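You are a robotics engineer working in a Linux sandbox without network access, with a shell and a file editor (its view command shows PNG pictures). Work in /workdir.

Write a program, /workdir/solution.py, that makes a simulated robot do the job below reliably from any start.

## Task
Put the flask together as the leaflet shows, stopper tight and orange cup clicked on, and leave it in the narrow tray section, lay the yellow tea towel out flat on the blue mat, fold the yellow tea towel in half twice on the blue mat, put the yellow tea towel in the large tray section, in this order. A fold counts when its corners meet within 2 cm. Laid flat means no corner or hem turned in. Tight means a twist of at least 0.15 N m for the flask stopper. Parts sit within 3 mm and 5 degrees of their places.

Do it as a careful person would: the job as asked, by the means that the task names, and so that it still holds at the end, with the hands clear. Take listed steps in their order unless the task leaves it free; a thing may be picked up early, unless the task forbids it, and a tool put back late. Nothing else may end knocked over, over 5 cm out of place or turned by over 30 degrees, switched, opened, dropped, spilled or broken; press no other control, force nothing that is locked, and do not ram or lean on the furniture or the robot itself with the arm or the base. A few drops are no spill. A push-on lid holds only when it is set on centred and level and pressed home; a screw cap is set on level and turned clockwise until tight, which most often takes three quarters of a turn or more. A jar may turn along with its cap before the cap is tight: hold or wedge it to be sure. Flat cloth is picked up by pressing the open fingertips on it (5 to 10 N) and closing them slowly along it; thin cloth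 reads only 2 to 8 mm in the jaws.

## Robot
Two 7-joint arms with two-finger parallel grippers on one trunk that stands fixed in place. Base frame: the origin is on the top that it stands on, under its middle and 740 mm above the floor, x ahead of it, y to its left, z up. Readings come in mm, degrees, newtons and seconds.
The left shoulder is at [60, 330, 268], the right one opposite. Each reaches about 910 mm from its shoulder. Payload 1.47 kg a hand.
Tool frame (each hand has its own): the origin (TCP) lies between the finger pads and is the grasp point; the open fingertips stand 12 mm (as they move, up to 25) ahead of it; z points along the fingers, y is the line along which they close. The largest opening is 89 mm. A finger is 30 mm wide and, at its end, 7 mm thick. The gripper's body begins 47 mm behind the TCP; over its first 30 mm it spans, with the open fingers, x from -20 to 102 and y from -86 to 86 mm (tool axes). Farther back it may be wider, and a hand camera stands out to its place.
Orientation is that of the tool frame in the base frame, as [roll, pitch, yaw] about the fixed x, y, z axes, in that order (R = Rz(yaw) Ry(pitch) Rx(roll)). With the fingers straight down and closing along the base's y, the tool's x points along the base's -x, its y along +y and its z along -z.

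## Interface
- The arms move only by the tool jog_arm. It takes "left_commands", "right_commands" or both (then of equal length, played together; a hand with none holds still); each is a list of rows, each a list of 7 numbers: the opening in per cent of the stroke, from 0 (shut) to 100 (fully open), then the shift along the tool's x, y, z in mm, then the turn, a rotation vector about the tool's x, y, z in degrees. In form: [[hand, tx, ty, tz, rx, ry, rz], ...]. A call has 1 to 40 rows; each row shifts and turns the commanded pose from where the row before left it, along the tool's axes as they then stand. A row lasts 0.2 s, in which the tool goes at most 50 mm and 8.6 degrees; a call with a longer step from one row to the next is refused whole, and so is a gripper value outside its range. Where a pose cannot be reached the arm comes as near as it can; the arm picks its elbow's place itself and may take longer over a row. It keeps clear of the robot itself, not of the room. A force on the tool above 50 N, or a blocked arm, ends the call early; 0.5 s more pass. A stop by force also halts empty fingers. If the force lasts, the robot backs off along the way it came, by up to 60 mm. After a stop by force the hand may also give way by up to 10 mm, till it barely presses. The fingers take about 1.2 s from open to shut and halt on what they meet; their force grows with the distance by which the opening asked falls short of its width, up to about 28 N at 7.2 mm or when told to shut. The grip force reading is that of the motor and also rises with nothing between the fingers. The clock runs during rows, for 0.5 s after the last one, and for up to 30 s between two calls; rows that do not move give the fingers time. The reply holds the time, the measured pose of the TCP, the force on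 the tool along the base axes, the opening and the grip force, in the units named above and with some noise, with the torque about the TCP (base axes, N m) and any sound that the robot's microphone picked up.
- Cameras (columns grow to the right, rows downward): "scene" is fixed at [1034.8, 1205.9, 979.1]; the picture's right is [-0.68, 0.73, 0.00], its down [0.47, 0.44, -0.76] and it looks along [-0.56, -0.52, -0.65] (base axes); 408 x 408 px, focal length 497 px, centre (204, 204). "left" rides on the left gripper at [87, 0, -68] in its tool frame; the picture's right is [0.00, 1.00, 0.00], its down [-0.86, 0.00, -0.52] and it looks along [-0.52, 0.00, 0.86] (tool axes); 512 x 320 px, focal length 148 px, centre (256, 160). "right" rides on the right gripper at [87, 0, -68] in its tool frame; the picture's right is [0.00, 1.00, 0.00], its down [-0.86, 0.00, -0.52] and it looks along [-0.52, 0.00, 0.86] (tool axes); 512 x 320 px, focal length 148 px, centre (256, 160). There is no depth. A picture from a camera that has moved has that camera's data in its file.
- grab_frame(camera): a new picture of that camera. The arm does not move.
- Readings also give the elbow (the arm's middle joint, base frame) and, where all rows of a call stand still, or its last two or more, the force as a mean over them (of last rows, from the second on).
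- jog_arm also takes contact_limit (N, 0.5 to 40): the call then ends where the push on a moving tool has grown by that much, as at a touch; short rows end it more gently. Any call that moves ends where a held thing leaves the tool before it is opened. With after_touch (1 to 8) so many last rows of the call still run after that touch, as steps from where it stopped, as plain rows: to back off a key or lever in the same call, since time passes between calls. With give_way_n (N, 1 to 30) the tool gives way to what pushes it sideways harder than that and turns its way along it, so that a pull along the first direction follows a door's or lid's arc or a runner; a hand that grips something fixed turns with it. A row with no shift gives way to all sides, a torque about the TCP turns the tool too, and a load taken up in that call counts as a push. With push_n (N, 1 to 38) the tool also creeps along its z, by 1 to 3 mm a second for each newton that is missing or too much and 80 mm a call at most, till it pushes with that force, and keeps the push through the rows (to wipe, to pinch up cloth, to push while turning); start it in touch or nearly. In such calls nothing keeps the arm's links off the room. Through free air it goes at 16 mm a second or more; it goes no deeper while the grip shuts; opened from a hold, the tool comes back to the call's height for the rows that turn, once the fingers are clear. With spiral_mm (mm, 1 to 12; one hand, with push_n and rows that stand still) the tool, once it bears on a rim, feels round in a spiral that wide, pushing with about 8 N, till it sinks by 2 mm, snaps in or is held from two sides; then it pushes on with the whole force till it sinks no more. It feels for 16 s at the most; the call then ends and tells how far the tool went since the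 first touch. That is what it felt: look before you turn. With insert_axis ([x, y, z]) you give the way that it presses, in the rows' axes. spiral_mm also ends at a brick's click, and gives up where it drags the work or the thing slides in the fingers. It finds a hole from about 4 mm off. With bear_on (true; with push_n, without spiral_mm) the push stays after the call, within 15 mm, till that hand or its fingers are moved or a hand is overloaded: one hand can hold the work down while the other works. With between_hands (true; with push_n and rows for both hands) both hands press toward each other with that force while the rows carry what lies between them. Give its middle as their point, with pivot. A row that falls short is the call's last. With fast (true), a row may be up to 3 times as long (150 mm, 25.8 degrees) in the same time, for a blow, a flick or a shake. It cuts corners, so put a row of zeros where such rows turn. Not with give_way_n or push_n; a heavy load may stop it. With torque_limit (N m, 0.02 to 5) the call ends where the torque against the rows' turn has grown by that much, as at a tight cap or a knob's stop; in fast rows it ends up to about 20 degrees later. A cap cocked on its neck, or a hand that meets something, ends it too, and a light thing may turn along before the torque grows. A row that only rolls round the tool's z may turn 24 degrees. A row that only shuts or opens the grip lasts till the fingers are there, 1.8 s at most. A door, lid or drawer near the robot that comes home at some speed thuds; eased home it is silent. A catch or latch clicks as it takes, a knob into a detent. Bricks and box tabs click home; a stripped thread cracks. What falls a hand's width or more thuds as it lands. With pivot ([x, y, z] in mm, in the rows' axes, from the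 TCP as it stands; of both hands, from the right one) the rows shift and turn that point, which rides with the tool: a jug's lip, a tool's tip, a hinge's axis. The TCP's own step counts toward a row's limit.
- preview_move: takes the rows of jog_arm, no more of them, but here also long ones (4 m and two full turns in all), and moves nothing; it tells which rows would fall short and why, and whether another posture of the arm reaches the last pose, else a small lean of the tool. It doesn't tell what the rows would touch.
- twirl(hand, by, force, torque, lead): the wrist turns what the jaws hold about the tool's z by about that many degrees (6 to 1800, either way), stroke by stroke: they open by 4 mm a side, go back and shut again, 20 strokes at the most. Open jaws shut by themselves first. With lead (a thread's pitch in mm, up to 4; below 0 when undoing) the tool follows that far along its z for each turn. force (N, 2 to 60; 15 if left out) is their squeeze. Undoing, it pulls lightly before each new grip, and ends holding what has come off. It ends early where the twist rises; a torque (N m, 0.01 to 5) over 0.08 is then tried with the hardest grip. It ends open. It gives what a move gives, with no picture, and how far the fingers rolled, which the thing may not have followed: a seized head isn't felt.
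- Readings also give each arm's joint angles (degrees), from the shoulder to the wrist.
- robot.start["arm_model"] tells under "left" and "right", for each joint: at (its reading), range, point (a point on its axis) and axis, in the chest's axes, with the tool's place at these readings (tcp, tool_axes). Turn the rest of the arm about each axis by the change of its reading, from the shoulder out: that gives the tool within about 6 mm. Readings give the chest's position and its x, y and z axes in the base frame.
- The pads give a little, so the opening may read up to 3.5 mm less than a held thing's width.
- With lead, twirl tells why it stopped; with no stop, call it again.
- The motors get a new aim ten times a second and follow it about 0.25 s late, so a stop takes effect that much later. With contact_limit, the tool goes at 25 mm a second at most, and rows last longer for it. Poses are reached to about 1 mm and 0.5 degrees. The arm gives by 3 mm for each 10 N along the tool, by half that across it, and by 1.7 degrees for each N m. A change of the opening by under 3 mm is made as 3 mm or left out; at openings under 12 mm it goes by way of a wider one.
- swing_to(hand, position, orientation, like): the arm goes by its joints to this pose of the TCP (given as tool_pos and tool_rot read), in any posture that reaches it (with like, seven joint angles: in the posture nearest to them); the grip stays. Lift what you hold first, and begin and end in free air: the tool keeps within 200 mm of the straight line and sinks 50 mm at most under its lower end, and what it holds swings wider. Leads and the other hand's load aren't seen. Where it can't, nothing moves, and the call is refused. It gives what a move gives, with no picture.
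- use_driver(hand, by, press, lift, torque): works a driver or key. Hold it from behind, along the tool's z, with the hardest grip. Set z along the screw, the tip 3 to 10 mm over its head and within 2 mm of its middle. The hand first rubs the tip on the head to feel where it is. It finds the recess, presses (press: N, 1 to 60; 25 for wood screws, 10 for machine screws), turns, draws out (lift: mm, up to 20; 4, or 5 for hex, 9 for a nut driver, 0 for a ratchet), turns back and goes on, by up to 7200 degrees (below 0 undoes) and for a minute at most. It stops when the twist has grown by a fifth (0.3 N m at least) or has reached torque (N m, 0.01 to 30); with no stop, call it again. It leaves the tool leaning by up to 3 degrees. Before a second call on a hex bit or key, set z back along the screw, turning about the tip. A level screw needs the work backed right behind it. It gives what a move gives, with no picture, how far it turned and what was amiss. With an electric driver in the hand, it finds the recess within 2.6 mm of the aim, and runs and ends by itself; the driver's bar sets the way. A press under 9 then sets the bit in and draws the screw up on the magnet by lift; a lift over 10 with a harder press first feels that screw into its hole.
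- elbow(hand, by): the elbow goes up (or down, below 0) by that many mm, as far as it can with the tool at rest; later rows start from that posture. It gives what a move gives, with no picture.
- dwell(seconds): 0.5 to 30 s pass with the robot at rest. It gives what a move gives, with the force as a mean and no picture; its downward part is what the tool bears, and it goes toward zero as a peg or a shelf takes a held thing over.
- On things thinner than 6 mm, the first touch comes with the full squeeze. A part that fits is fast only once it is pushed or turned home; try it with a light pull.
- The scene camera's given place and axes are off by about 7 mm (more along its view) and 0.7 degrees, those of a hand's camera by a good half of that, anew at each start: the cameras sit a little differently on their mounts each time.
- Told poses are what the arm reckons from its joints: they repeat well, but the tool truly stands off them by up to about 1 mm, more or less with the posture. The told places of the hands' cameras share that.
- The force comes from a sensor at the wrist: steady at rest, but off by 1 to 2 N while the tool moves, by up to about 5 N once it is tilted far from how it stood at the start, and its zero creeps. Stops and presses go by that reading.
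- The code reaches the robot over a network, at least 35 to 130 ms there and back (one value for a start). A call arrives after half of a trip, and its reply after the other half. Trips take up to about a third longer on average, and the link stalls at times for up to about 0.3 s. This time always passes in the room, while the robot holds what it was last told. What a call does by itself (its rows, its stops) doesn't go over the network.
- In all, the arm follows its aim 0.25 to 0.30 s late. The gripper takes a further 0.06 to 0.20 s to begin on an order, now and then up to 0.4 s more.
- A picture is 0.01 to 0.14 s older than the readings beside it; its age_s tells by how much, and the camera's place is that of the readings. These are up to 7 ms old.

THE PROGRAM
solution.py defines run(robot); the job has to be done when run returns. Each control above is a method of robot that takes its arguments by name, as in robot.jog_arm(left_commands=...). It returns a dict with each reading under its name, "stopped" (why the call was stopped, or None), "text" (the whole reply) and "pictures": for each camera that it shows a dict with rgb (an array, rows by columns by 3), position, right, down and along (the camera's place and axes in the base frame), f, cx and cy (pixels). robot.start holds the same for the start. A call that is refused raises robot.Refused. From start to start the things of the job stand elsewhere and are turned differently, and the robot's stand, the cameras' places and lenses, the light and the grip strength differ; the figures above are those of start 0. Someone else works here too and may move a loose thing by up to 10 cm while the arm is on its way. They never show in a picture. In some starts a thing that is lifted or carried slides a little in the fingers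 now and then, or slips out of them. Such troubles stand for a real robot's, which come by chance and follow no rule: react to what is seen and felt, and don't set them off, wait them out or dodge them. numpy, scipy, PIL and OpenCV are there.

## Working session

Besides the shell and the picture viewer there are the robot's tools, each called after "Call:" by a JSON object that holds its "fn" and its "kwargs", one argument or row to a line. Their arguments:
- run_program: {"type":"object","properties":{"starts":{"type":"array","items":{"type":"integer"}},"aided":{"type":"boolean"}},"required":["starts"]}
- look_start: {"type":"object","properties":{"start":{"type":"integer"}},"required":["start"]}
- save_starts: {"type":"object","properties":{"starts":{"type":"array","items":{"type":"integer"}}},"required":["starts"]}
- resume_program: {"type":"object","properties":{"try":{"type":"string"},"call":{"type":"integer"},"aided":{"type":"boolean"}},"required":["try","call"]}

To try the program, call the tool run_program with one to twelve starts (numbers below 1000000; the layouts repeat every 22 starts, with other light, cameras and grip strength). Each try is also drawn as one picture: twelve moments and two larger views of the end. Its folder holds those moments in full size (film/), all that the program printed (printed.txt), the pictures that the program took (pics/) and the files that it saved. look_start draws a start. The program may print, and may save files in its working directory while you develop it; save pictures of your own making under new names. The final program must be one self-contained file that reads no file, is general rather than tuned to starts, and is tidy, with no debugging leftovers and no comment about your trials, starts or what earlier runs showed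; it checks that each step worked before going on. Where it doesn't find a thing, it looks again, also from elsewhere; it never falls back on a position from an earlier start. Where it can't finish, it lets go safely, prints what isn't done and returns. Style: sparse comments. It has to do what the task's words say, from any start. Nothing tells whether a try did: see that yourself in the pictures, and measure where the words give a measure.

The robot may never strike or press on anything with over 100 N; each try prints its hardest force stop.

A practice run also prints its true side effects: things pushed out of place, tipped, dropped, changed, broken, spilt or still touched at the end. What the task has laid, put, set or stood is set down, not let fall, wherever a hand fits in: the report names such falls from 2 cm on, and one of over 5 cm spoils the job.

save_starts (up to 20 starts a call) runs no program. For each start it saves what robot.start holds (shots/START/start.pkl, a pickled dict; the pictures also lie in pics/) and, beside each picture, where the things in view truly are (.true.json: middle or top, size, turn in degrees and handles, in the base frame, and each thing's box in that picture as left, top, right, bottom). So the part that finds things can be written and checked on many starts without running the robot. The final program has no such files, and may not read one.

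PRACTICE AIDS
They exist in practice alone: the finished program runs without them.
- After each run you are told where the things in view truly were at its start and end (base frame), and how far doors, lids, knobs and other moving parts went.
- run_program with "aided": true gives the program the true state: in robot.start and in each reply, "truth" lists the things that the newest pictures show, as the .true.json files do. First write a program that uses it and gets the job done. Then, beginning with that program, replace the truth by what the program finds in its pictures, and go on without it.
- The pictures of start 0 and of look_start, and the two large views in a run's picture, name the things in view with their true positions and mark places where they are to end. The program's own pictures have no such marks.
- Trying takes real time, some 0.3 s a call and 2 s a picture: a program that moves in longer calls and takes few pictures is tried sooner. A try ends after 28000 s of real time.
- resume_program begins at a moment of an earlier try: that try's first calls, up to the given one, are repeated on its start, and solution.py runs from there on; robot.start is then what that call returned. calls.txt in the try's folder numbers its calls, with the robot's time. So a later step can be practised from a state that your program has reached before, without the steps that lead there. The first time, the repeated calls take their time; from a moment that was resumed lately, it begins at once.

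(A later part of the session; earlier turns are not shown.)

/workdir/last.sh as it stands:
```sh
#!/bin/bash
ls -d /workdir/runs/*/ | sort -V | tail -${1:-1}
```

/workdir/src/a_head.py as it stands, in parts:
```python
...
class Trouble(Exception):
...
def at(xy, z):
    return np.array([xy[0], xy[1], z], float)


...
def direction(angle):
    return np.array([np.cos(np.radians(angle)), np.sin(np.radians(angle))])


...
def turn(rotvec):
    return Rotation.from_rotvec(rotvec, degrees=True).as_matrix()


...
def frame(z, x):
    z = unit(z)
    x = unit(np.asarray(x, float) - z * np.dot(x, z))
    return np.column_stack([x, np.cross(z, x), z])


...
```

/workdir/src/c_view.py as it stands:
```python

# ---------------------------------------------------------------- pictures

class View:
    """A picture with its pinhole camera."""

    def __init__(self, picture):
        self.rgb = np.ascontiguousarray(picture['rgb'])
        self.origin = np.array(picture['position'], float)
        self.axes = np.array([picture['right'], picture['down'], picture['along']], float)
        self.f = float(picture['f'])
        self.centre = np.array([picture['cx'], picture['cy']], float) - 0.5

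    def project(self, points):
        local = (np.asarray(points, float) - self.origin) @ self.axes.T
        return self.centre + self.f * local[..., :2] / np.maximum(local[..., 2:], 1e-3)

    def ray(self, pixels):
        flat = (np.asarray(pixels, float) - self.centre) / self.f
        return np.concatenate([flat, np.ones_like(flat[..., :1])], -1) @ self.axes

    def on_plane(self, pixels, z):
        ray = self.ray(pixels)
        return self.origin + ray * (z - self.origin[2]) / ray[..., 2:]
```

Call:
{"fn": "run_program", "kwargs": {
  "starts": [0,1,2,3,4,5,6,7,8,9,10,11],
  "aided": true
}}

```text
start 0: the program ran to its end; ended at 51 s after 36 calls; force stops 0; side effects: none; picture: runs/009_start0/film.png
truly, at the start (base frame, mm): narrow tray section top [136.0, 811.0, 6.0], turned 91.0 degrees; flask body middle [148.0, 599.0, 69.0], turned 172.0 degrees; tea strainer middle [475.0, 618.0, 21.0], turned 49.0 degrees; white cup middle [315.0, 630.0, 20.0], turned 86.0 degrees; flask stopper middle [421.0, 658.0, 16.0], turned 103.0 degrees; orange cup middle [236.0, 651.0, 26.0], turned 92.0 degrees; yellow tea towel middle [268.0, 377.0, 19.0], its own corners [[317.0, 342.0, 2.0], [230.0, 299.0, 2.0], [272.0, 347.0, 39.0], [307.0, 548.0, 2.0]], 26% lying open; blue mat top [267.0, 327.0, 1.0], turned 90.0 degrees; large tray section top [305.0, 814.0, 6.0], turned 91.0 degrees; green shorts middle [281.0, -72.0, 30.0], its own corners (two of the hem, then the upper outer ends) [[232.0, -30.0, 1.0], [252.0, -138.0, 1.0], [270.0, -158.0, 35.0], [178.0, -68.0, 2.0]], the middle of its top edge [308.0, -154.0, 49.0], 23% lying open
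truly, at the end (base frame, mm): narrow tray section top [136.0, 811.0, 6.0], turned 91.0 degrees; flask body middle [148.0, 599.0, 69.0], turned 172.0 degrees; tea strainer middle [475.0, 618.0, 21.0], turned 49.0 degrees; white cup middle [315.0, 630.0, 20.0], turned 86.0 degrees; flask stopper middle [421.0, 658.0, 16.0], turned 103.0 degrees; orange cup middle [236.0, 651.0, 26.0], turned 92.0 degrees; yellow tea towel middle [268.0, 377.0, 19.0], its own corners [[317.0, 342.0, 2.0], [230.0, 299.0, 2.0], [272.0, 347.0, 39.0], [307.0, 548.0, 2.0]], 26% lying open; blue mat top [267.0, 327.0, 1.0], turned 90.0 degrees; large tray section top [305.0, 814.0, 6.0], turned 91.0 degrees; flask leaflet middle [-54.0, 677.0, 133.0], turned 88.0 degrees; green shorts middle [281.0, -72.0, 30.0], its own corners (two of the hem, then the upper outer ends) [[232.0, -30.0, 1.0], [252.0, -138.0, 1.0], [270.0, -158.0, 35.0], [178.0, -68.0, 2.0]], the middle of its top edge [308.0, -154.0, 49.0], 23% lying open; picnic tray middle [263.0, 813.0, 14.0], turned 91.0 degrees; folded beige shorts middle [286.0, -433.0, 24.0], turned 91.0 degrees; folded blue shorts middle [294.0, -430.0, 8.0], turned 89.0 degrees

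start 1: the program ran to its end; ended at 49 s after 36 calls; force stops 0; side effects: none; picture: runs/009_start1/film.png
truly, at the start (base frame, mm): narrow tray section top [153.0, 777.0, 6.0], turned 89.0 degrees; flask body middle [123.0, 606.0, 68.0], turned -93.0 degrees; tea strainer middle [488.0, 498.0, 21.0], turned 26.0 degrees; white cup middle [411.0, 600.0, 20.0], turned 16.0 degrees; flask stopper middle [303.0, 589.0, 16.0], turned 112.0 degrees; orange cup middle [205.0, 606.0, 26.0], turned 107.0 degrees; yellow tea towel middle [307.0, 326.0, 22.0], its own corners [[324.0, 290.0, 2.0], [247.0, 247.0, 6.0], [317.0, 298.0, 38.0], [418.0, 430.0, 2.0]], 24% lying open; blue mat top [267.0, 277.0, 1.0], turned 90.0 degrees; large tray section top [322.0, 773.0, 6.0], turned 89.0 degrees; flask leaflet middle [-40.0, 652.0, 133.0], turned 89.0 degrees; picnic tray middle [280.0, 774.0, 14.0], turned 89.0 degrees; green shorts middle [281.0, -122.0, 30.0], its own corners (two of the hem, then the upper outer ends) [[232.0, -80.0, 1.0], [252.0, -188.0, 1.0], [270.0, -208.0, 35.0], [178.0, -118.0, 2.0]], the middle of its top edge [308.0, -204.0, 49.0], 23% lying open
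truly, at the end (base frame, mm): narrow tray section top [153.0, 777.0, 6.0], turned 89.0 degrees; flask body middle [123.0, 606.0, 68.0], turned -93.0 degrees; tea strainer middle [488.0, 498.0, 21.0], turned 26.0 degrees; white cup middle [411.0, 600.0, 20.0], turned 16.0 degrees; flask stopper middle [303.0, 589.0, 16.0], turned 112.0 degrees; orange cup middle [205.0, 606.0, 26.0], turned 107.0 degrees; yellow tea towel middle [307.0, 326.0, 22.0], its own corners [[324.0, 290.0, 2.0], [247.0, 247.0, 6.0], [317.0, 298.0, 38.0], [418.0, 430.0, 2.0]], 24% lying open; blue mat top [267.0, 277.0, 1.0], turned 90.0 degrees; large tray section top [322.0, 773.0, 6.0], turned 89.0 degrees; flask leaflet middle [-40.0, 652.0, 133.0], turned 89.0 degrees; green shorts middle [281.0, -122.0, 30.0], its own corners (two of the hem, then the upper outer ends) [[232.0, -80.0, 1.0], [252.0, -188.0, 1.0], [270.0, -208.0, 35.0], [178.0, -118.0, 2.0]], the middle of its top edge [308.0, -204.0, 49.0], 23% lying open; picnic tray middle [280.0, 774.0, 14.0], turned 89.0 degrees

start 2: the program ran to its end; ended at 45 s after 36 calls; force stops 0; side effects: none; picture: runs/009_start2/film.png
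truly, at the start (base frame, mm): narrow tray section top [130.0, 823.0, 6.0], turned 86.0 degrees; flask body middle [106.0, 649.0, 68.0], turned -89.0 degrees; tea strainer middle [500.0, 694.0, 21.0], turned 52.0 degrees; white cup middle [308.0, 642.0, 20.0], turned 81.0 degrees; flask stopper middle [429.0, 644.0, 16.0], turned 40.0 degrees; orange cup middle [199.0, 641.0, 26.0], turned -113.0 degrees; yellow tea towel middle [230.0, 400.0, 20.0], its own corners [[256.0, 375.0, 2.0], [186.0, 320.0, 2.0], [237.0, 408.0, 27.0], [278.0, 554.0, 2.0]], 26% lying open; blue mat top [267.0, 327.0, 1.0], turned 90.0 degrees; large tray section top [299.0, 812.0, 6.0], turned 86.0 degrees; flask leaflet middle [-73.0, 646.0, 133.0], turned 91.0 degrees; picnic tray middle [257.0, 815.0, 14.0], turned 86.0 degrees; green shorts middle [281.0, -72.0, 30.0], its own corners (two of the hem, then the upper outer ends) [[232.0, -30.0, 1.0], [252.0, -138.0, 1.0], [270.0, -158.0, 35.0], [178.0, -68.0, 2.0]], the middle of its top edge [308.0, -154.0, 49.0], 23% lying open
truly, at the end (base frame, mm): narrow tray section top [130.0, 823.0, 6.0], turned 86.0 degrees; flask body middle [106.0, 649.0, 68.0], turned -89.0 degrees; tea strainer middle [500.0, 694.0, 21.0], turned 52.0 degrees; white cup middle [308.0, 642.0, 20.0], turned 81.0 degrees; flask stopper middle [429.0, 644.0, 16.0], turned 40.0 degrees; orange cup middle [199.0, 641.0, 26.0], turned -113.0 degrees; yellow tea towel middle [230.0, 400.0, 20.0], its own corners [[256.0, 375.0, 2.0], [186.0, 320.0, 2.0], [237.0, 408.0, 27.0], [278.0, 554.0, 2.0]], 26% lying open; blue mat top [267.0, 327.0, 1.0], turned 90.0 degrees; large tray section top [299.0, 812.0, 6.0], turned 86.0 degrees; flask leaflet middle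 [-73.0, 646.0, 133.0], turned 91.0 degrees; green shorts middle [281.0, -72.0, 30.0], its own corners (two of the hem, then the upper outer ends) [[232.0, -30.0, 1.0], [252.0, -138.0, 1.0], [270.0, -158.0, 35.0], [178.0, -68.0, 2.0]], the middle of its top edge [308.0, -154.0, 49.0], 23% lying open; picnic tray middle [257.0, 815.0, 14.0], turned 86.0 degrees; folded beige shorts middle [286.0, -433.0, 24.0], turned 91.0 degrees; folded blue shorts middle [294.0, -430.0, 8.0], turned 89.0 degrees

start 3: the program ran to its end; ended at 51 s after 36 calls; force stops 0; side effects: none; picture: runs/009_start3/film.png
truly, at the start (base frame, mm): narrow tray section top [162.0, 831.0, 6.0], turned 86.0 degrees; flask body middle [105.0, 636.0, 68.0], turned 94.0 degrees; tea strainer middle [303.0, 665.0, 21.0], turned -43.0 degrees; white cup middle [396.0, 629.0, 20.0], turned 4.0 degrees; flask stopper middle [496.0, 543.0, 16.0], turned -124.0 degrees; orange cup middle [238.0, 635.0, 26.0], turned 84.0 degrees; yellow tea towel middle [232.0, 372.0, 22.0], its own corners [[264.0, 341.0, 2.0], [176.0, 303.0, 2.0], [242.0, 359.0, 56.0], [319.0, 497.0, 3.0]], 24% lying open; blue mat top [267.0, 327.0, 1.0], turned 90.0 degrees; large tray section top [330.0, 819.0, 6.0], turned 86.0 degrees; flask leaflet middle [-75.0, 680.0, 133.0], turned 87.0 degrees; green shorts middle [281.0, -72.0, 30.0], its own corners (two of the hem, then the upper outer ends) [[232.0, -30.0, 1.0], [252.0, -138.0, 1.0], [270.0, -158.0, 35.0], [178.0, -68.0, 2.0]], the middle of its top edge [308.0, -154.0, 49.0], 23% lying open; picnic tray middle [288.0, 822.0, 14.0], turned 86.0 degrees
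truly, at the end (base frame, mm): narrow tray section top [162.0, 831.0, 6.0], turned 86.0 degrees; flask body middle [105.0, 636.0, 68.0], turned 94.0 degrees; tea strainer middle [303.0, 665.0, 21.0], turned -43.0 degrees; white cup middle [396.0, 629.0, 20.0], turned 4.0 degrees; flask stopper middle [496.0, 543.0, 16.0], turned -124.0 degrees; orange cup middle [238.0, 635.0, 26.0], turned 84.0 degrees; yellow tea towel middle [232.0, 372.0, 22.0], its own corners [[264.0, 341.0, 2.0], [176.0, 303.0, 2.0], [242.0, 359.0, 56.0], [319.0, 497.0, 3.0]], 24% lying open; blue mat top [267.0, 327.0, 1.0], turned 90.0 degrees; large tray section top [330.0, 819.0, 6.0], turned 86.0 degrees; flask leaflet middle [-75.0, 680.0, 133.0], turned 87.0 degrees; green shorts middle [281.0, -72.0, 30.0], its own corners (two of the hem, then the upper outer ends) [[232.0, -30.0, 1.0], [252.0, -138.0, 1.0], [270.0, -158.0, 35.0], [178.0, -68.0, 2.0]], the middle of its top edge [308.0, -154.0, 49.0], 23% lying open; picnic tray middle [288.0, 822.0, 14.0], turned 86.0 degrees; folded beige shorts middle [286.0, -433.0, 24.0], turned 91.0 degrees; folded blue shorts middle [294.0, -430.0, 8.0], turned 89.0 degrees

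start 4: the program ran to its end; ended at 44 s after 36 calls; force stops 0; side effects: none; picture: runs/009_start4/film.png
truly, at the start (base frame, mm): narrow tray section top [147.0, 817.0, 6.0], turned 95.0 degrees; flask body middle [84.0, 646.0, 68.0], turned -161.0 degrees; tea strainer middle [474.0, 630.0, 21.0], turned -133.0 degrees; white cup middle [248.0, 626.0, 20.0], turned 17.0 degrees; flask stopper middle [356.0, 645.0, 16.0], turned -67.0 degrees; orange cup middle [169.0, 645.0, 26.0], turned 98.0 degrees; yellow tea towel middle [300.0, 405.0, 18.0], its own corners [[337.0, 373.0, 2.0], [263.0, 321.0, 2.0], [177.0, 523.0, 2.0], [395.0, 544.0, 2.0]], 32% lying open; blue mat top [267.0, 327.0, 1.0], turned 90.0 degrees; large tray section top [316.0, 831.0, 6.0], turned 95.0 degrees; flask leaflet middle [-75.0, 638.0, 133.0], turned 89.0 degrees; picnic tray middle [274.0, 827.0, 14.0], turned 95.0 degrees; green shorts middle [281.0, -72.0, 30.0], its own corners (two of the hem, then the upper outer ends) [[232.0, -30.0, 1.0], [252.0, -138.0, 1.0], [270.0, -158.0, 35.0], [178.0, -68.0, 2.0]], the middle of its top edge [308.0, -154.0, 49.0], 23% lying open
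truly, at the end (base frame, mm): narrow tray section top [147.0, 817.0, 6.0], turned 95.0 degrees; flask body middle [84.0, 646.0, 68.0], turned -161.0 degrees; tea strainer middle [474.0, 630.0, 21.0], turned -133.0 degrees; white cup middle [248.0, 626.0, 20.0], turned 17.0 degrees; flask stopper middle [356.0, 645.0, 16.0], turned -67.0 degrees; orange cup middle [169.0, 645.0, 26.0], turned 98.0 degrees; yellow tea towel middle [300.0, 405.0, 18.0], its own corners [[337.0, 373.0, 2.0], [263.0, 321.0, 2.0], [177.0, 523.0, 2.0], [395.0, 544.0, 2.0]], 32% lying open; blue mat top [267.0, 327.0, 1.0], turned 90.0 degrees; large tray section top [316.0, 831.0, 6.0], turned 95.0 degrees; flask leaflet middle [-75.0, 638.0, 133.0], turned 89.0 degrees; green shorts middle [281.0, -72.0, 30.0], its own corners (two of the hem, then the upper outer ends) [[232.0, -30.0, 1.0], [252.0, -138.0, 1.0], [270.0, -158.0, 35.0], [178.0, -68.0, 2.0]], the middle of its top edge [308.0, -154.0, 49.0], 23% lying open; picnic tray middle [274.0, 827.0, 14.0], turned 95.0 degrees; folded beige shorts middle [286.0, -433.0, 24.0], turned 91.0 degrees; folded blue shorts middle [294.0, -430.0, 8.0], turned 89.0 degrees

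start 5: the program ran to its end; ended at 44 s after 36 calls; force stops 0; side effects: none; picture: runs/009_start5/film.png
truly, at the start (base frame, mm): narrow tray section top [174.0, 829.0, 6.0], turned 87.0 degrees; flask body middle [145.0, 653.0, 68.0], turned -177.0 degrees; tea strainer middle [419.0, 666.0, 21.0], turned 12.0 degrees; white cup middle [317.0, 652.0, 20.0], turned -90.0 degrees; flask stopper middle [433.0, 603.0, 16.0], turned -45.0 degrees; orange cup middle [245.0, 653.0, 26.0], turned 89.0 degrees; yellow tea towel middle [285.0, 378.0, 21.0], its own corners [[318.0, 351.0, 2.0], [250.0, 287.0, 3.0], [298.0, 381.0, 40.0], [339.0, 512.0, 2.0]], 25% lying open; blue mat top [267.0, 327.0, 1.0], turned 90.0 degrees; large tray section top [342.0, 819.0, 6.0], turned 87.0 degrees; flask leaflet middle [-44.0, 669.0, 133.0], turned 85.0 degrees; green shorts middle [281.0, -72.0, 30.0], its own corners (two of the hem, then the upper outer ends) [[232.0, -30.0, 1.0], [252.0, -138.0, 1.0], [270.0, -158.0, 35.0], [178.0, -68.0, 2.0]], the middle of its top edge [308.0, -154.0, 49.0], 23% lying open; picnic tray middle [300.0, 822.0, 14.0], turned 87.0 degrees
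truly, at the end (base frame, mm): narrow tray section top [174.0, 829.0, 6.0], turned 87.0 degrees; flask body middle [145.0, 653.0, 68.0], turned -177.0 degrees; tea strainer middle [419.0, 666.0, 21.0], turned 12.0 degrees; white cup middle [317.0, 652.0, 20.0], turned -90.0 degrees; flask stopper middle [433.0, 603.0, 16.0], turned -45.0 degrees; orange cup middle [245.0, 653.0, 26.0], turned 89.0 degrees; yellow tea towel middle [285.0, 378.0, 21.0], its own corners [[318.0, 351.0, 2.0], [250.0, 287.0, 3.0], [298.0, 381.0, 40.0], [339.0, 512.0, 2.0]], 25% lying open; blue mat top [267.0, 327.0, 1.0], turned 90.0 degrees; large tray section top [342.0, 819.0, 6.0], turned 87.0 degrees; flask leaflet middle [-44.0, 669.0, 133.0], turned 85.0 degrees; green shorts middle [281.0, -72.0, 30.0], its own corners (two of the hem, then the upper outer ends) [[232.0, -30.0, 1.0], [252.0, -138.0, 1.0], [270.0, -158.0, 35.0], [178.0, -68.0, 2.0]], the middle of its top edge [308.0, -154.0, 49.0], 23% lying open; picnic tray middle [300.0, 822.0, 14.0], turned 87.0 degrees; folded beige shorts middle [286.0, -433.0, 24.0], turned 91.0 degrees; folded blue shorts middle [294.0, -430.0, 8.0], turned 89.0 degrees

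start 6: the program ran to its end; ended at 48 s after 36 calls; force stops 0; side effects: none; picture: runs/009_start6/film.png
truly, at the start (base frame, mm): narrow tray section top [160.0, 812.0, 6.0], turned 91.0 degrees; flask body middle [115.0, 656.0, 68.0], turned 179.0 degrees; tea strainer middle [459.0, 673.0, 21.0], turned 80.0 degrees; white cup middle [430.0, 599.0, 21.0], turned 141.0 degrees; flask stopper middle [217.0, 635.0, 16.0], turned 55.0 degrees; orange cup middle [324.0, 648.0, 26.0], turned -12.0 degrees; yellow tea towel middle [315.0, 409.0, 23.0], its own corners [[369.0, 372.0, 2.0], [273.0, 313.0, 2.0], [314.0, 390.0, 55.0], [394.0, 537.0, 2.0]], 22% lying open; blue mat top [267.0, 327.0, 1.0], turned 90.0 degrees; large tray section top [329.0, 814.0, 6.0], turned 91.0 degrees; flask leaflet middle [-45.0, 714.0, 133.0], turned 90.0 degrees; green shorts middle [281.0, -72.0, 30.0], its own corners (two of the hem, then the upper outer ends) [[232.0, -30.0, 1.0], [252.0, -138.0, 1.0], [270.0, -158.0, 35.0], [178.0, -68.0, 2.0]], the middle of its top edge [308.0, -154.0, 49.0], 23% lying open; picnic tray middle [287.0, 813.0, 14.0], turned 91.0 degrees
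truly, at the end (base frame, mm): narrow tray section top [160.0, 812.0, 6.0], turned 91.0 degrees; flask body middle [115.0, 656.0, 68.0], turned 179.0 degrees; tea strainer middle [459.0, 673.0, 21.0], turned 80.0 degrees; white cup middle [430.0, 599.0, 21.0], turned 141.0 degrees; flask stopper middle [217.0, 635.0, 16.0], turned 55.0 degrees; orange cup middle [324.0, 648.0, 26.0], turned -12.0 degrees; yellow tea towel middle [315.0, 409.0, 23.0], its own corners [[369.0, 372.0, 2.0], [273.0, 313.0, 2.0], [314.0, 390.0, 55.0], [394.0, 537.0, 2.0]], 22% lying open; blue mat top [267.0, 327.0, 1.0], turned 90.0 degrees; large tray section top [329.0, 814.0, 6.0], turned 91.0 degrees; flask leaflet middle [-45.0, 714.0, 133.0], turned 90.0 degrees; green shorts middle [281.0, -72.0, 30.0], its own corners (two of the hem, then the upper outer ends) [[232.0, -30.0, 1.0], [252.0, -138.0, 1.0], [270.0, -158.0, 35.0], [178.0, -68.0, 2.0]], the middle of its top edge [308.0, -154.0, 49.0], 23% lying open; picnic tray middle [287.0, 813.0, 14.0], turned 91.0 degrees; folded beige shorts middle [286.0, -433.0, 24.0], turned 91.0 degrees; folded blue shorts middle [294.0, -430.0, 8.0], turned 89.0 degrees

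start 7: the program ran to its end; ended at 46 s after 36 calls; force stops 0; side effects: none; picture: runs/009_start7/film.png
truly, at the start (base frame, mm): narrow tray section top [174.0, 774.0, 6.0], turned 92.0 degrees; flask body middle [129.0, 602.0, 68.0], turned 78.0 degrees; tea strainer middle [499.0, 586.0, 21.0], turned 38.0 degrees; white cup middle [288.0, 591.0, 20.0], turned 71.0 degrees; flask stopper middle [398.0, 590.0, 16.0], turned -27.0 degrees; orange cup middle [211.0, 595.0, 26.0], turned 96.0 degrees; yellow tea towel middle [287.0, 313.0, 20.0], its own corners [[329.0, 278.0, 2.0], [247.0, 232.0, 2.0], [202.0, 308.0, 2.0], [369.0, 470.0, 2.0]], 30% lying open; blue mat top [267.0, 277.0, 1.0], turned 90.0 degrees; large tray section top [343.0, 780.0, 6.0], turned 92.0 degrees; flask leaflet middle [-47.0, 659.0, 133.0], turned 88.0 degrees; green shorts middle [281.0, -122.0, 30.0], its own corners (two of the hem, then the upper outer ends) [[232.0, -80.0, 1.0], [252.0, -188.0, 1.0], [270.0, -208.0, 35.0], [178.0, -118.0, 2.0]], the middle of its top edge [308.0, -204.0, 49.0], 23% lying open; picnic tray middle [301.0, 778.0, 14.0], turned 92.0 degrees
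truly, at the end (base frame, mm): narrow tray section top [174.0, 774.0, 6.0], turned 92.0 degrees; flask body middle [129.0, 602.0, 68.0], turned 78.0 degrees; tea strainer middle [499.0, 586.0, 21.0], turned 38.0 degrees; white cup middle [288.0, 591.0, 20.0], turned 71.0 degrees; flask stopper middle [398.0, 590.0, 16.0], turned -27.0 degrees; orange cup middle [211.0, 595.0, 26.0], turned 96.0 degrees; yellow tea towel middle [287.0, 313.0, 20.0], its own corners [[329.0, 278.0, 2.0], [247.0, 232.0, 2.0], [202.0, 308.0, 2.0], [369.0, 470.0, 2.0]], 30% lying open; blue mat top [267.0, 277.0, 1.0], turned 90.0 degrees; large tray section top [343.0, 780.0, 6.0], turned 92.0 degrees; flask leaflet middle [-47.0, 659.0, 133.0], turned 88.0 degrees; green shorts middle [281.0, -122.0, 30.0], its own corners (two of the hem, then the upper outer ends) [[232.0, -80.0, 1.0], [252.0, -188.0, 1.0], [270.0, -208.0, 35.0], [178.0, -118.0, 2.0]], the middle of its top edge [308.0, -204.0, 49.0], 23% lying open; picnic tray middle [301.0, 778.0, 14.0], turned 92.0 degrees

start 8: the program ran to its end; ended at 46 s after 36 calls; force stops 0; side effects: none; picture: runs/009_start8/film.png
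truly, at the start (base frame, mm): narrow tray section top [151.0, 825.0, 6.0], turned 90.0 degrees; flask body middle [127.0, 639.0, 68.0], turned 82.0 degrees; tea strainer middle [454.0, 678.0, 21.0], turned 151.0 degrees; white cup middle [390.0, 655.0, 20.0], turned 39.0 degrees; flask stopper middle [469.0, 610.0, 16.0], turned 168.0 degrees; orange cup middle [269.0, 653.0, 26.0], turned -162.0 degrees; yellow tea towel middle [286.0, 377.0, 21.0], its own corners [[320.0, 323.0, 2.0], [236.0, 297.0, 5.0], [300.0, 359.0, 50.0], [376.0, 514.0, 3.0]], 27% lying open; blue mat top [267.0, 327.0, 1.0], turned 90.0 degrees; large tray section top [320.0, 825.0, 6.0], turned 90.0 degrees; flask leaflet middle [-73.0, 654.0, 133.0], turned 91.0 degrees; green shorts middle [281.0, -72.0, 30.0], its own corners (two of the hem, then the upper outer ends) [[232.0, -30.0, 1.0], [252.0, -138.0, 1.0], [270.0, -158.0, 35.0], [178.0, -68.0, 2.0]], the middle of its top edge [308.0, -154.0, 49.0], 23% lying open; picnic tray middle [278.0, 825.0, 14.0], turned 90.0 degrees
truly, at the end (base frame, mm): narrow tray section top [151.0, 825.0, 6.0], turned 90.0 degrees; flask body middle [127.0, 639.0, 68.0], turned 82.0 degrees; tea strainer middle [454.0, 678.0, 21.0], turned 151.0 degrees; white cup middle [390.0, 655.0, 20.0], turned 39.0 degrees; flask stopper middle [469.0, 610.0, 16.0], turned 168.0 degrees; orange cup middle [269.0, 653.0, 26.0], turned -162.0 degrees; yellow tea towel middle [286.0, 377.0, 21.0], its own corners [[320.0, 323.0, 2.0], [236.0, 297.0, 5.0], [300.0, 359.0, 50.0], [376.0, 514.0, 3.0]], 27% lying open; blue mat top [267.0, 327.0, 1.0], turned 90.0 degrees; large tray section top [320.0, 825.0, 6.0], turned 90.0 degrees; flask leaflet middle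 [-73.0, 654.0, 133.0], turned 91.0 degrees; green shorts middle [281.0, -72.0, 30.0], its own corners (two of the hem, then the upper outer ends) [[232.0, -30.0, 1.0], [252.0, -138.0, 1.0], [270.0, -158.0, 35.0], [178.0, -68.0, 2.0]], the middle of its top edge [308.0, -154.0, 49.0], 23% lying open; picnic tray middle [278.0, 825.0, 14.0], turned 90.0 degrees; folded beige shorts middle [286.0, -433.0, 24.0], turned 91.0 degrees; folded blue shorts middle [294.0, -430.0, 8.0], turned 89.0 degrees

start 9: the program ran to its end; ended at 47 s after 36 calls; force stops 0; side effects: none; picture: runs/009_start9/film.png
truly, at the start (base frame, mm): narrow tray section top [149.0, 815.0, 6.0], turned 93.0 degrees; flask body middle [136.0, 630.0, 68.0], turned -138.0 degrees; tea strainer middle [483.0, 784.0, 21.0], turned -160.0 degrees; white cup middle [359.0, 660.0, 20.0], turned 93.0 degrees; flask stopper middle [441.0, 619.0, 16.0], turned 165.0 degrees; orange cup middle [237.0, 642.0, 26.0], turned 90.0 degrees; yellow tea towel middle [239.0, 373.0, 21.0], its own corners [[265.0, 339.0, 2.0], [193.0, 292.0, 4.0], [263.0, 346.0, 50.0], [353.0, 489.0, 2.0]], 24% lying open; blue mat top [267.0, 327.0, 1.0], turned 90.0 degrees; large tray section top [318.0, 822.0, 6.0], turned 93.0 degrees; flask leaflet middle [-46.0, 698.0, 133.0], turned 82.0 degrees; green shorts middle [281.0, -72.0, 30.0], its own corners (two of the hem, then the upper outer ends) [[232.0, -30.0, 1.0], [252.0, -138.0, 1.0], [270.0, -158.0, 35.0], [178.0, -68.0, 2.0]], the middle of its top edge [308.0, -154.0, 49.0], 23% lying open; picnic tray middle [276.0, 820.0, 14.0], turned 93.0 degrees
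truly, at the end (base frame, mm): narrow tray section top [149.0, 815.0, 6.0], turned 93.0 degrees; flask body middle [136.0, 630.0, 68.0], turned -138.0 degrees; tea strainer middle [483.0, 784.0, 21.0], turned -160.0 degrees; white cup middle [359.0, 660.0, 20.0], turned 93.0 degrees; flask stopper middle [441.0, 619.0, 16.0], turned 165.0 degrees; orange cup middle [237.0, 642.0, 26.0], turned 90.0 degrees; yellow tea towel middle [239.0, 373.0, 21.0], its own corners [[265.0, 339.0, 2.0], [193.0, 292.0, 4.0], [263.0, 346.0, 50.0], [353.0, 489.0, 2.0]], 24% lying open; blue mat top [267.0, 327.0, 1.0], turned 90.0 degrees; large tray section top [318.0, 822.0, 6.0], turned 93.0 degrees; flask leaflet middle [-46.0, 698.0, 133.0], turned 82.0 degrees; green shorts middle [281.0, -72.0, 30.0], its own corners (two of the hem, then the upper outer ends) [[232.0, -30.0, 1.0], [252.0, -138.0, 1.0], [270.0, -158.0, 35.0], [178.0, -68.0, 2.0]], the middle of its top edge [308.0, -154.0, 49.0], 23% lying open; picnic tray middle [276.0, 820.0, 14.0], turned 93.0 degrees; folded beige shorts middle [286.0, -433.0, 24.0], turned 91.0 degrees; folded blue shorts middle [294.0, -430.0, 8.0], turned 89.0 degrees

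start 10: the program ran to its end; ended at 43 s after 36 calls; force stops 0; side effects: none; picture: runs/009_start10/film.png
truly, at the start (base frame, mm): narrow tray section top [138.0, 748.0, 6.0], turned 92.0 degrees; flask body middle [129.0, 578.0, 68.0], turned -172.0 degrees; tea strainer middle [463.0, 601.0, 21.0], turned -44.0 degrees; white cup middle [320.0, 592.0, 20.0], turned 96.0 degrees; flask stopper middle [382.0, 592.0, 16.0], turned 90.0 degrees; orange cup middle [237.0, 592.0, 26.0], turned 90.0 degrees; yellow tea towel middle [296.0, 328.0, 18.0], its own corners [[337.0, 298.0, 2.0], [254.0, 252.0, 2.0], [164.0, 336.0, 2.0], [371.0, 480.0, 2.0]], 32% lying open; blue mat top [267.0, 277.0, 1.0], turned 90.0 degrees; large tray section top [307.0, 753.0, 6.0], turned 92.0 degrees; flask leaflet middle [-58.0, 624.0, 133.0], turned 93.0 degrees; green shorts middle [281.0, -122.0, 30.0], its own corners (two of the hem, then the upper outer ends) [[232.0, -80.0, 1.0], [252.0, -188.0, 1.0], [270.0, -208.0, 35.0], [178.0, -118.0, 2.0]], the middle of its top edge [308.0, -204.0, 49.0], 23% lying open; picnic tray middle [265.0, 752.0, 14.0], turned 92.0 degrees
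truly, at the end (base frame, mm): narrow tray section top [138.0, 748.0, 6.0], turned 92.0 degrees; flask body middle [129.0, 578.0, 68.0], turned -172.0 degrees; tea strainer middle [463.0, 601.0, 21.0], turned -44.0 degrees; white cup middle [320.0, 592.0, 20.0], turned 96.0 degrees; flask stopper middle [382.0, 592.0, 16.0], turned 90.0 degrees; orange cup middle [237.0, 592.0, 26.0], turned 90.0 degrees; yellow tea towel middle [296.0, 328.0, 18.0], its own corners [[337.0, 298.0, 2.0], [254.0, 252.0, 2.0], [164.0, 336.0, 2.0], [371.0, 480.0, 2.0]], 32% lying open; blue mat top [267.0, 277.0, 1.0], turned 90.0 degrees; large tray section top [307.0, 753.0, 6.0], turned 92.0 degrees; flask leaflet middle [-58.0, 624.0, 133.0], turned 93.0 degrees; green shorts middle [281.0, -122.0, 30.0], its own corners (two of the hem, then the upper outer ends) [[232.0, -80.0, 1.0], [252.0, -188.0, 1.0], [270.0, -208.0, 35.0], [178.0, -118.0, 2.0]], the middle of its top edge [308.0, -204.0, 49.0], 23% lying open; picnic tray middle [265.0, 752.0, 14.0], turned 92.0 degrees

start 11: the program ran to its end; ended at 46 s after 36 calls; force stops 0; side effects: none; picture: runs/009_start11/film.png
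truly, at the start (base frame, mm): narrow tray section top [174.0, 823.0, 6.0], turned 89.0 degrees; flask body middle [131.0, 649.0, 68.0], turned 99.0 degrees; tea strainer middle [407.0, 676.0, 21.0], turned -167.0 degrees; white cup middle [321.0, 642.0, 20.0], turned 55.0 degrees; flask stopper middle [414.0, 596.0, 16.0], turned 168.0 degrees; orange cup middle [236.0, 633.0, 26.0], turned 90.0 degrees; yellow tea towel middle [265.0, 394.0, 18.0], its own corners [[315.0, 359.0, 2.0], [261.0, 300.0, 2.0], [253.0, 391.0, 51.0], [295.0, 577.0, 2.0]], 30% lying open; blue mat top [267.0, 327.0, 1.0], turned 90.0 degrees; large tray section top [342.0, 820.0, 6.0], turned 89.0 degrees; flask leaflet middle [-61.0, 664.0, 133.0], turned 86.0 degrees; green shorts middle [281.0, -72.0, 30.0], its own corners (two of the hem, then the upper outer ends) [[232.0, -30.0, 1.0], [252.0, -138.0, 1.0], [270.0, -158.0, 35.0], [178.0, -68.0, 2.0]], the middle of its top edge [308.0, -154.0, 49.0], 23% lying open; picnic tray middle [300.0, 821.0, 14.0], turned 89.0 degrees
truly, at the end (base frame, mm): narrow tray section top [174.0, 823.0, 6.0], turned 89.0 degrees; flask body middle [131.0, 649.0, 68.0], turned 99.0 degrees; tea strainer middle [407.0, 676.0, 21.0], turned -167.0 degrees; white cup middle [321.0, 642.0, 20.0], turned 55.0 degrees; flask stopper middle [414.0, 596.0, 16.0], turned 168.0 degrees; orange cup middle [236.0, 633.0, 26.0], turned 90.0 degrees; yellow tea towel middle [265.0, 394.0, 18.0], its own corners [[315.0, 359.0, 2.0], [261.0, 300.0, 2.0], [253.0, 391.0, 51.0], [295.0, 577.0, 2.0]], 30% lying open; blue mat top [267.0, 327.0, 1.0], turned 90.0 degrees; large tray section top [342.0, 820.0, 6.0], turned 89.0 degrees; flask leaflet middle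 [-61.0, 664.0, 133.0], turned 86.0 degrees; green shorts middle [281.0, -72.0, 30.0], its own corners (two of the hem, then the upper outer ends) [[232.0, -30.0, 1.0], [252.0, -138.0, 1.0], [270.0, -158.0, 35.0], [178.0, -68.0, 2.0]], the middle of its top edge [308.0, -154.0, 49.0], 23% lying open; picnic tray middle [300.0, 821.0, 14.0], turned 89.0 degrees; folded beige shorts middle [286.0, -433.0, 24.0], turned 91.0 degrees; folded blue shorts middle [294.0, -430.0, 8.0], turned 89.0 degrees
```

```bash
cd /workdir; ./last.sh 12; tail -3 $(./last.sh 1)/trace.txt | cut -c1-200
```

```text
/workdir/runs/009_start0/
/workdir/runs/009_start1/
/workdir/runs/009_start2/
/workdir/runs/009_start3/
/workdir/runs/009_start4/
/workdir/runs/009_start5/
/workdir/runs/009_start6/
/workdir/runs/009_start7/
/workdir/runs/009_start8/
/workdir/runs/009_start9/
/workdir/runs/009_start10/
/workdir/runs/009_start11/
  [44.4|57] jog_arm  L p[131.4,648.0,185.8] r[180,0,0] F[0.2,0.1,0.0] M0.0 w88.9 g0 q[-104,-28,25,148,13,59,-88] 
  PIC 14 left
  [45.5|59] jog_arm  L p[130.0,649.5,239.5] r[180,0,0] F[0.2,0.0,-0.1] M-0.01 w88.9 g0 q[-105,-31,24,141,12,68,-89] 
```

```bash
cd /workdir && cat > crops.py <<'E'
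import pickle,sys,numpy as np,cv2
exec(open('src/a_head.py').read()+open('src/c_view.py').read())
rows=[]
for s in (0,1,3,5,7,9):
    row=[]
    for k,name,z in ((1,'tea strainer',21),(3,'tea strainer',21),(5,'tea strainer',21),(10,'tea strainer',21),(1,'flask stopper',15),(11,'flask stopper',15),(12,'white cup',20),(13,'orange cup',25),(14,'flask body',120)):
        d=pickle.load(open(f'runs/009_start{s}/data/{k:03d}.pkl','rb')); v=View(d['picture'])
        T=pickle.load(open(f'runs/009_start{s}/data/014.pkl','rb'))['truth']
        p=v.project(at(T[name]['centre'],z)); w=24 if k<10 else (32 if k<12 else 44)
        c=cv2.getRectSubPix(v.rgb,(2*w,2*w),tuple(map(float,p)))
        row.append(cv2.resize(c,(160,160),interpolation=cv2.INTER_CUBIC)[...,::-1])
    rows.append(np.hstack(row))
cv2.imwrite('viz/m.png',np.vstack(rows))
E
python3 crops.py
```

```text
(no output)
```

View /workdir/viz/m.png

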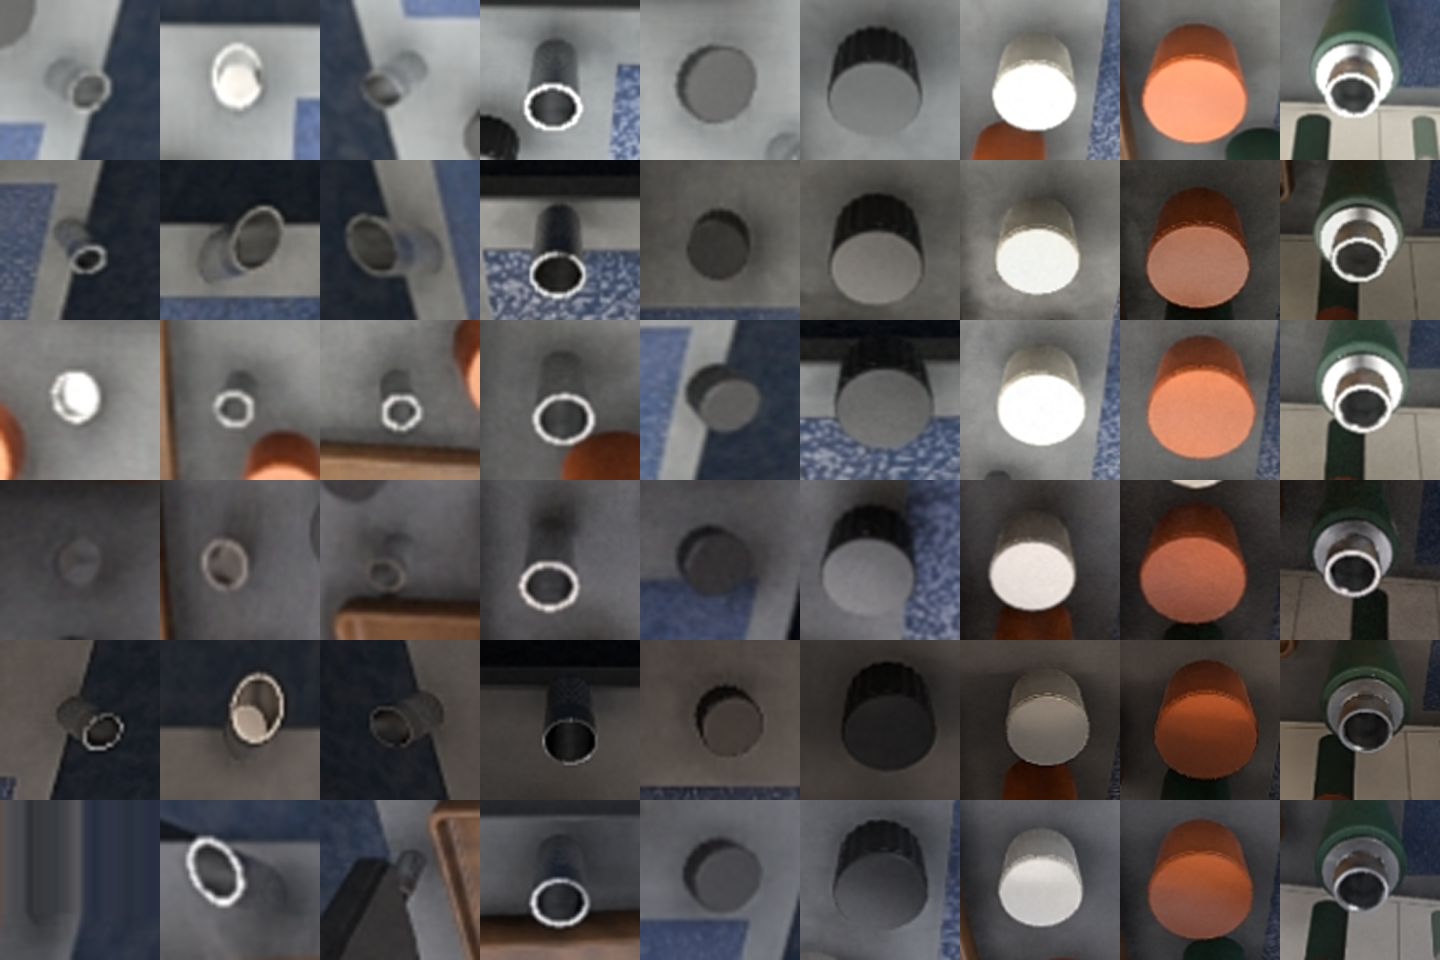

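```bash
cd /workdir && cat > src/c_view.py <<'E'


# ---------------------------------------------------------------- pictures

class Lens:
    """What has been learnt about one hand camera: its mounting error and its colour cast."""

    def __init__(self):
        self.mount = np.zeros(6)
        self.gain = np.ones(3)


class View:
    """A picture with its pinhole camera."""

    def __init__(self, picture, lens):
        self.lens = lens
        self.rgb = np.asarray(picture['rgb'], np.float32)
        self.told_origin = np.array(picture['position'], float)
        self.told_axes = np.array([picture['right'], picture['down'], picture['along']], float)
        self.f = float(picture['f'])
        self.centre = np.array([picture['cx'], picture['cy']], float) - 0.5

    def pose(self):
        return self.told_origin + self.lens.mount[:3] @ self.told_axes, turn(self.lens.mount[3:]) @ self.told_axes

    def project(self, points):
        origin, axes = self.pose()
        local = (np.asarray(points, float) - origin) @ axes.T
        return self.centre + self.f * local[..., :2] / np.maximum(local[..., 2:], 1e-3)

    def on_plane(self, pixels, z):
        origin, axes = self.pose()
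        flat = (np.asarray(pixels, float) - self.centre) / self.f
        ray = np.concatenate([flat, np.ones_like(flat[..., :1])], -1) @ axes
        return origin + ray * (z - origin[2]) / ray[..., 2:]

    def sample(self, points):
        """Balanced colours at a 2-d array of points, and which points are seen past the gripper."""
        pixels = self.project(points).astype(np.float32)
        colours = cv2.remap(self.rgb, pixels[..., 0], pixels[..., 1], cv2.INTER_LINEAR,
                            borderMode=cv2.BORDER_REPLICATE)
        across, below = np.moveaxis(np.abs(pixels - (self.centre[0], 0)), -1, 0)
        slope = (below - self.centre[1]) / self.f
        gripper = (slope > 0.11) & (across / self.f < 0.42 + 1.15 * slope)
        seen = (across < self.centre[0] - 1) & (pixels[..., 1] > 1) & (slope < 0.72) & ~gripper
        return (colours + 6) * self.lens.gain, seen


class Grid:
    """A level raster of points in the base frame."""

    def __init__(self, low, high, cell):
        self.low, self.cell = np.array(low[:2], float), cell
        self.xy = np.stack(np.meshgrid(*[np.arange(a, b, cell) for a, b in zip(self.low, high)], indexing='ij'), -1)

    def points(self, z):
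        return np.dstack([self.xy, np.full(self.xy.shape[:2], float(z))])

    def place(self, index):
        return self.low + self.cell * np.asarray(index, float)

    def within(self, xy, radius):
        return np.linalg.norm(self.xy - np.asarray(xy)[:2], axis=-1) < radius

    def outline(self, mask):
        """The boundary of the largest patch of a mask, in mm."""
        contours = cv2.findContours(mask.astype(np.uint8), cv2.RETR_EXTERNAL, cv2.CHAIN_APPROX_NONE)[0]
        if not contours:
            return np.zeros((0, 2))
        return self.place(max(contours, key=cv2.contourArea)[:, 0, ::-1])


TABLE = Grid((60, -60), (540, 980), 2.0)


def chroma(colours):
    """Red over blue and red over green, as logarithms."""
    logs = np.log(colours)
    return logs[..., 0] - logs[..., 2], logs[..., 0] - logs[..., 1]


def disc(radius):
    return cv2.getStructuringElement(cv2.MORPH_ELLIPSE, (2 * radius + 1, 2 * radius + 1))


def morph(mask, operation, radius):
    return cv2.morphologyEx(mask.astype(np.uint8), operation, disc(radius)) > 0


class Box:
    """A rectangle on the table; its first side runs nearest to the x axis."""

    def __init__(self, centre, size, yaw):
        self.centre, self.size, self.yaw = np.array(centre, float), np.array(size, float), float(yaw)
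        self.axes = np.array([direction(yaw), direction(yaw + 90)])

    @classmethod
    def around(cls, points):
        centre, size, yaw = cv2.minAreaRect(np.asarray(points, np.float32))
        quarters = round(yaw / 90)
        return cls(centre, size[::-1] if quarters % 2 else size, yaw - 90 * quarters)

    def local(self, xy):
        return (np.asarray(xy)[..., :2] - self.centre) @ self.axes.T

    def world(self, local):
        return self.centre + np.asarray(local, float) @ self.axes

    def outside(self, xy):
        return np.max(np.abs(self.local(xy)) - self.size / 2, axis=-1)

    def corner(self, signs):
        return self.world(self.size / 2 * signs)


def balance(views):
    """Set the camera's gains so that the table top comes out grey."""
    greys = []
    for view in views:
        colours, seen = view.sample(TABLE.points(0))
        warm, red = chroma(colours)
        greys.append(np.log(colours[seen & (np.abs(warm) < 0.3) & (np.abs(red) < 0.2)]))
    greys = np.concatenate(greys)
    if len(greys) > 500:
        views[0].lens.gain *= np.exp(-np.median(greys - greys.mean(1, keepdims=True), axis=0))


def rough_mat(views):
    blue, seen_by = 0, 0
    for view in views:
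        colours, seen = view.sample(TABLE.points(0))
        blue = blue + (seen & (chroma(cv2.blur(colours, (5, 5)))[0] < -0.25))
        seen_by = seen_by + seen
    mask = morph(blue > 0.4 * np.maximum(seen_by, 1), cv2.MORPH_OPEN, 6)
    outline = TABLE.outline(mask & (TABLE.xy[..., 0] < 495))
    if len(outline) < 300:
        raise Trouble('the mat is not in sight')
    return Box.around(outline)


def mat_edges(view, mat, reach):
    """Pixels where blue meets grey along the mat's sides, each with its axis and side."""
    found = []
    steps = np.linspace(-reach, reach, 41)
    for axis, side in ((0, 1), (0, -1), (1, 1), (1, -1)):
        along = np.arange(-mat.size[1 - axis] / 2 + 15, mat.size[1 - axis] / 2 - 15, 2.0)
        local = np.zeros((len(along), len(steps), 2))
        local[..., axis] = side * (mat.size[axis] / 2 + steps)
        local[..., 1 - axis] = along[:, None]
        points = np.dstack([mat.world(local), np.ones(local.shape[:2])])
        colours, seen = view.sample(points)
        colours = ndimage.uniform_filter1d(colours, 7, axis=0)
        warm, red = chroma(colours)
        for row in range(3, len(along) - 3, 5):
            inner, outer = np.median(warm[row, :8]), np.median(warm[row, -8:])
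            if not seen[row].all() or inner > -0.25 or abs(outer) > 0.1 or np.abs(red[row, -8:]).max() > 0.1:
                continue
            if warm[row].max() > 0.15 or np.ptp(np.log(colours[row, -8:, 1])) > 0.2:
                continue
            level = colours[row, :, 2] - colours[row, :, 0]
            step = np.argmin(np.convolve(level, [1] * 4 + [-1] * 4, 'valid')[4:-4]) + 8
            high, low = level[step - 8:step - 4].mean(), level[step + 4:step + 8].mean()
            if high - low > 6:
                place = step - 4.5 + np.sum((level[step - 4:step + 4] - low) / (high - low))
                point = points[row, 0] + (points[row, 1] - points[row, 0]) * place
                found.append([*view.project(point), axis, side])
    return np.array(found).reshape(-1, 4)


def calibrate(views, mat, learn_mat):
    """Fit the camera's mounting, and the mat if asked, so that the mat's sides agree in all views."""
    lens = views[0].lens
    for reach in (30, 14, 10):
        edges = [mat_edges(view, mat, reach) for view in views]
        known = np.r_[mat.centre, mat.size, mat.yaw]

        def misfit(guess):
            lens.mount = guess[:6]
            box = Box(guess[6:8], guess[8:10], guess[10])
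            errors = [guess[:3] / 8, guess[3:6] / 0.8, (guess[6:] - known) * (0.02 if learn_mat else 50)]
            for view, found in zip(views, edges):
                points = view.on_plane(found[:, :2], 1)
                axis = found[:, 2].astype(int)
                gap = box.local(points)[np.arange(len(axis)), axis] * found[:, 3] - box.size[axis] / 2
                errors.append(gap * 300 / np.linalg.norm(points - view.told_origin, axis=1))
            return np.concatenate(errors)

        fit = optimize.least_squares(misfit, np.r_[lens.mount, known], loss='soft_l1', f_scale=0.7, diff_step=None)
        lens.mount = fit.x[:6]
        mat = Box(fit.x[6:8], fit.x[8:10], fit.x[10])
        log('calib', reach, [len(e) for e in edges], lens.mount.round(2), fit.x[6:].round(1), np.median(np.abs(fit.fun)).round(2))
    return mat
E
cat > dev.py <<'E'
import pickle,sys,numpy as np,cv2,glob,os,time
def log(*a):
    if VERBOSE[0]: print(*a)
VERBOSE=[True]
for f in ['a_head','b_motion','c_view','d_things','e_cloth']:
    if os.path.exists(f'/workdir/src/{f}.py'): exec(compile(open(f'/workdir/src/{f}.py').read(),f,'exec'))
def load(run,k): return pickle.load(open(f'/workdir/runs/{run}/data/{k:03d}.pkl','rb'))
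def top_image(v,grid=None,z=0):
    c,seen=v.sample((grid or TABLE).points(z)); c=np.clip(c,0,255)*np.where(seen,1,0.3)[...,None]
    return np.ascontiguousarray(c.astype(np.uint8)[::-1,::-1,::-1])
E
cat > t_cal.py <<'E'
from dev import *
for s in range(12):
    run=f'009_start{s}'
    L=Lens(); vs=[View(load(run,k)['picture'],L) for k in (1,3,5,7,9)]
    balance(vs); m=rough_mat(vs); VERBOSE[0]=False; t=time.time()
    m2=calibrate(vs,m,True)
    R=Lens(); rs=[View(load(run,k)['picture'],R) for k in (2,4,6)]
    balance(rs); calibrate(rs,m2,False)
    print(s,L.gain.round(2),m.centre.round(),m.size.round(),'|',m2.centre.round(1),m2.size.round(1),round(m2.yaw,2),L.mount.round(1),R.mount.round(1),round(time.time()-t,1))
E
python3 t_cal.py
```

```text
0 [1.01 1.   1.  ] [268. 337.] [400. 530.] | [267.  326.6] [408.7 519. ] -0.01 [ 2.7 -0.2 -3.6  0.1 -0.   0.4] [ 3.3  3.   4.3 -0.1  0.1  0.4] 0.4
1 [0.99 1.   1.02] [267. 278.] [402. 512.] | [268.1 277.8] [408.  518.1] 0.02 [ 1.3 -4.  -3.   0.2  0.   0.1] [0. 0. 0. 0. 0. 0.] 0.3
2 [1.03 0.98 0.99] [267. 328.] [398. 516.] | [267.3 326. ] [410.6 520.9] -0.02 [-4.4  1.8 -8.1 -0.3 -0.3  0.1] [-1.3 -9.5 -9.5  1.3 -0.3 -0.6] 0.4
3 [1.   1.   1.01] [266. 330.] [412. 512.] | [268.  327.3] [408.9 518.7] -0.01 [-2.7  4.2  2.4 -0.4 -0.6 -0.2] [ 2.4 -3.2  0.4 -0.2 -0.4  0.5] 0.3
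4 [1.   0.99 1.01] [267. 325.] [398. 514.] | [266.8 326.2] [409.2 519.1] -0.03 [-1.2  0.1 -5.4 -0.6  0.   0.2] [ 1.7 -1.7  2.9  0.3 -0.2  1. ] 0.3
5 [1.   1.02 0.98] [278. 331.] [387. 513.] | [266.3 326.8] [408.8 519. ] -0.07 [ 3.2  2.8 -0.6 -0.5 -0.3 -0.2] [ 1.9  0.1 -3.4  0.   0.3 -0.4] 0.4
6 [1.02 1.   0.98] [270. 329.] [409. 513.] | [266.9 326.6] [409.5 518.6] -0.02 [ 1.9  3.9 -0.   0.1  0.1 -0.4] [ 3.1  0.3  2.6 -0.2  0.6  0. ] 0.4Traceback (most recent call last):
  File "/workdir/t_cal.py", line 5, in <module>
    balance(vs); m=rough_mat(vs); VERBOSE[0]=False; t=time.time()
                   ~~~~~~~~~^^^^
  File "c_view", line 138, in rough_mat
dev.Trouble: the mat is not in sight
```

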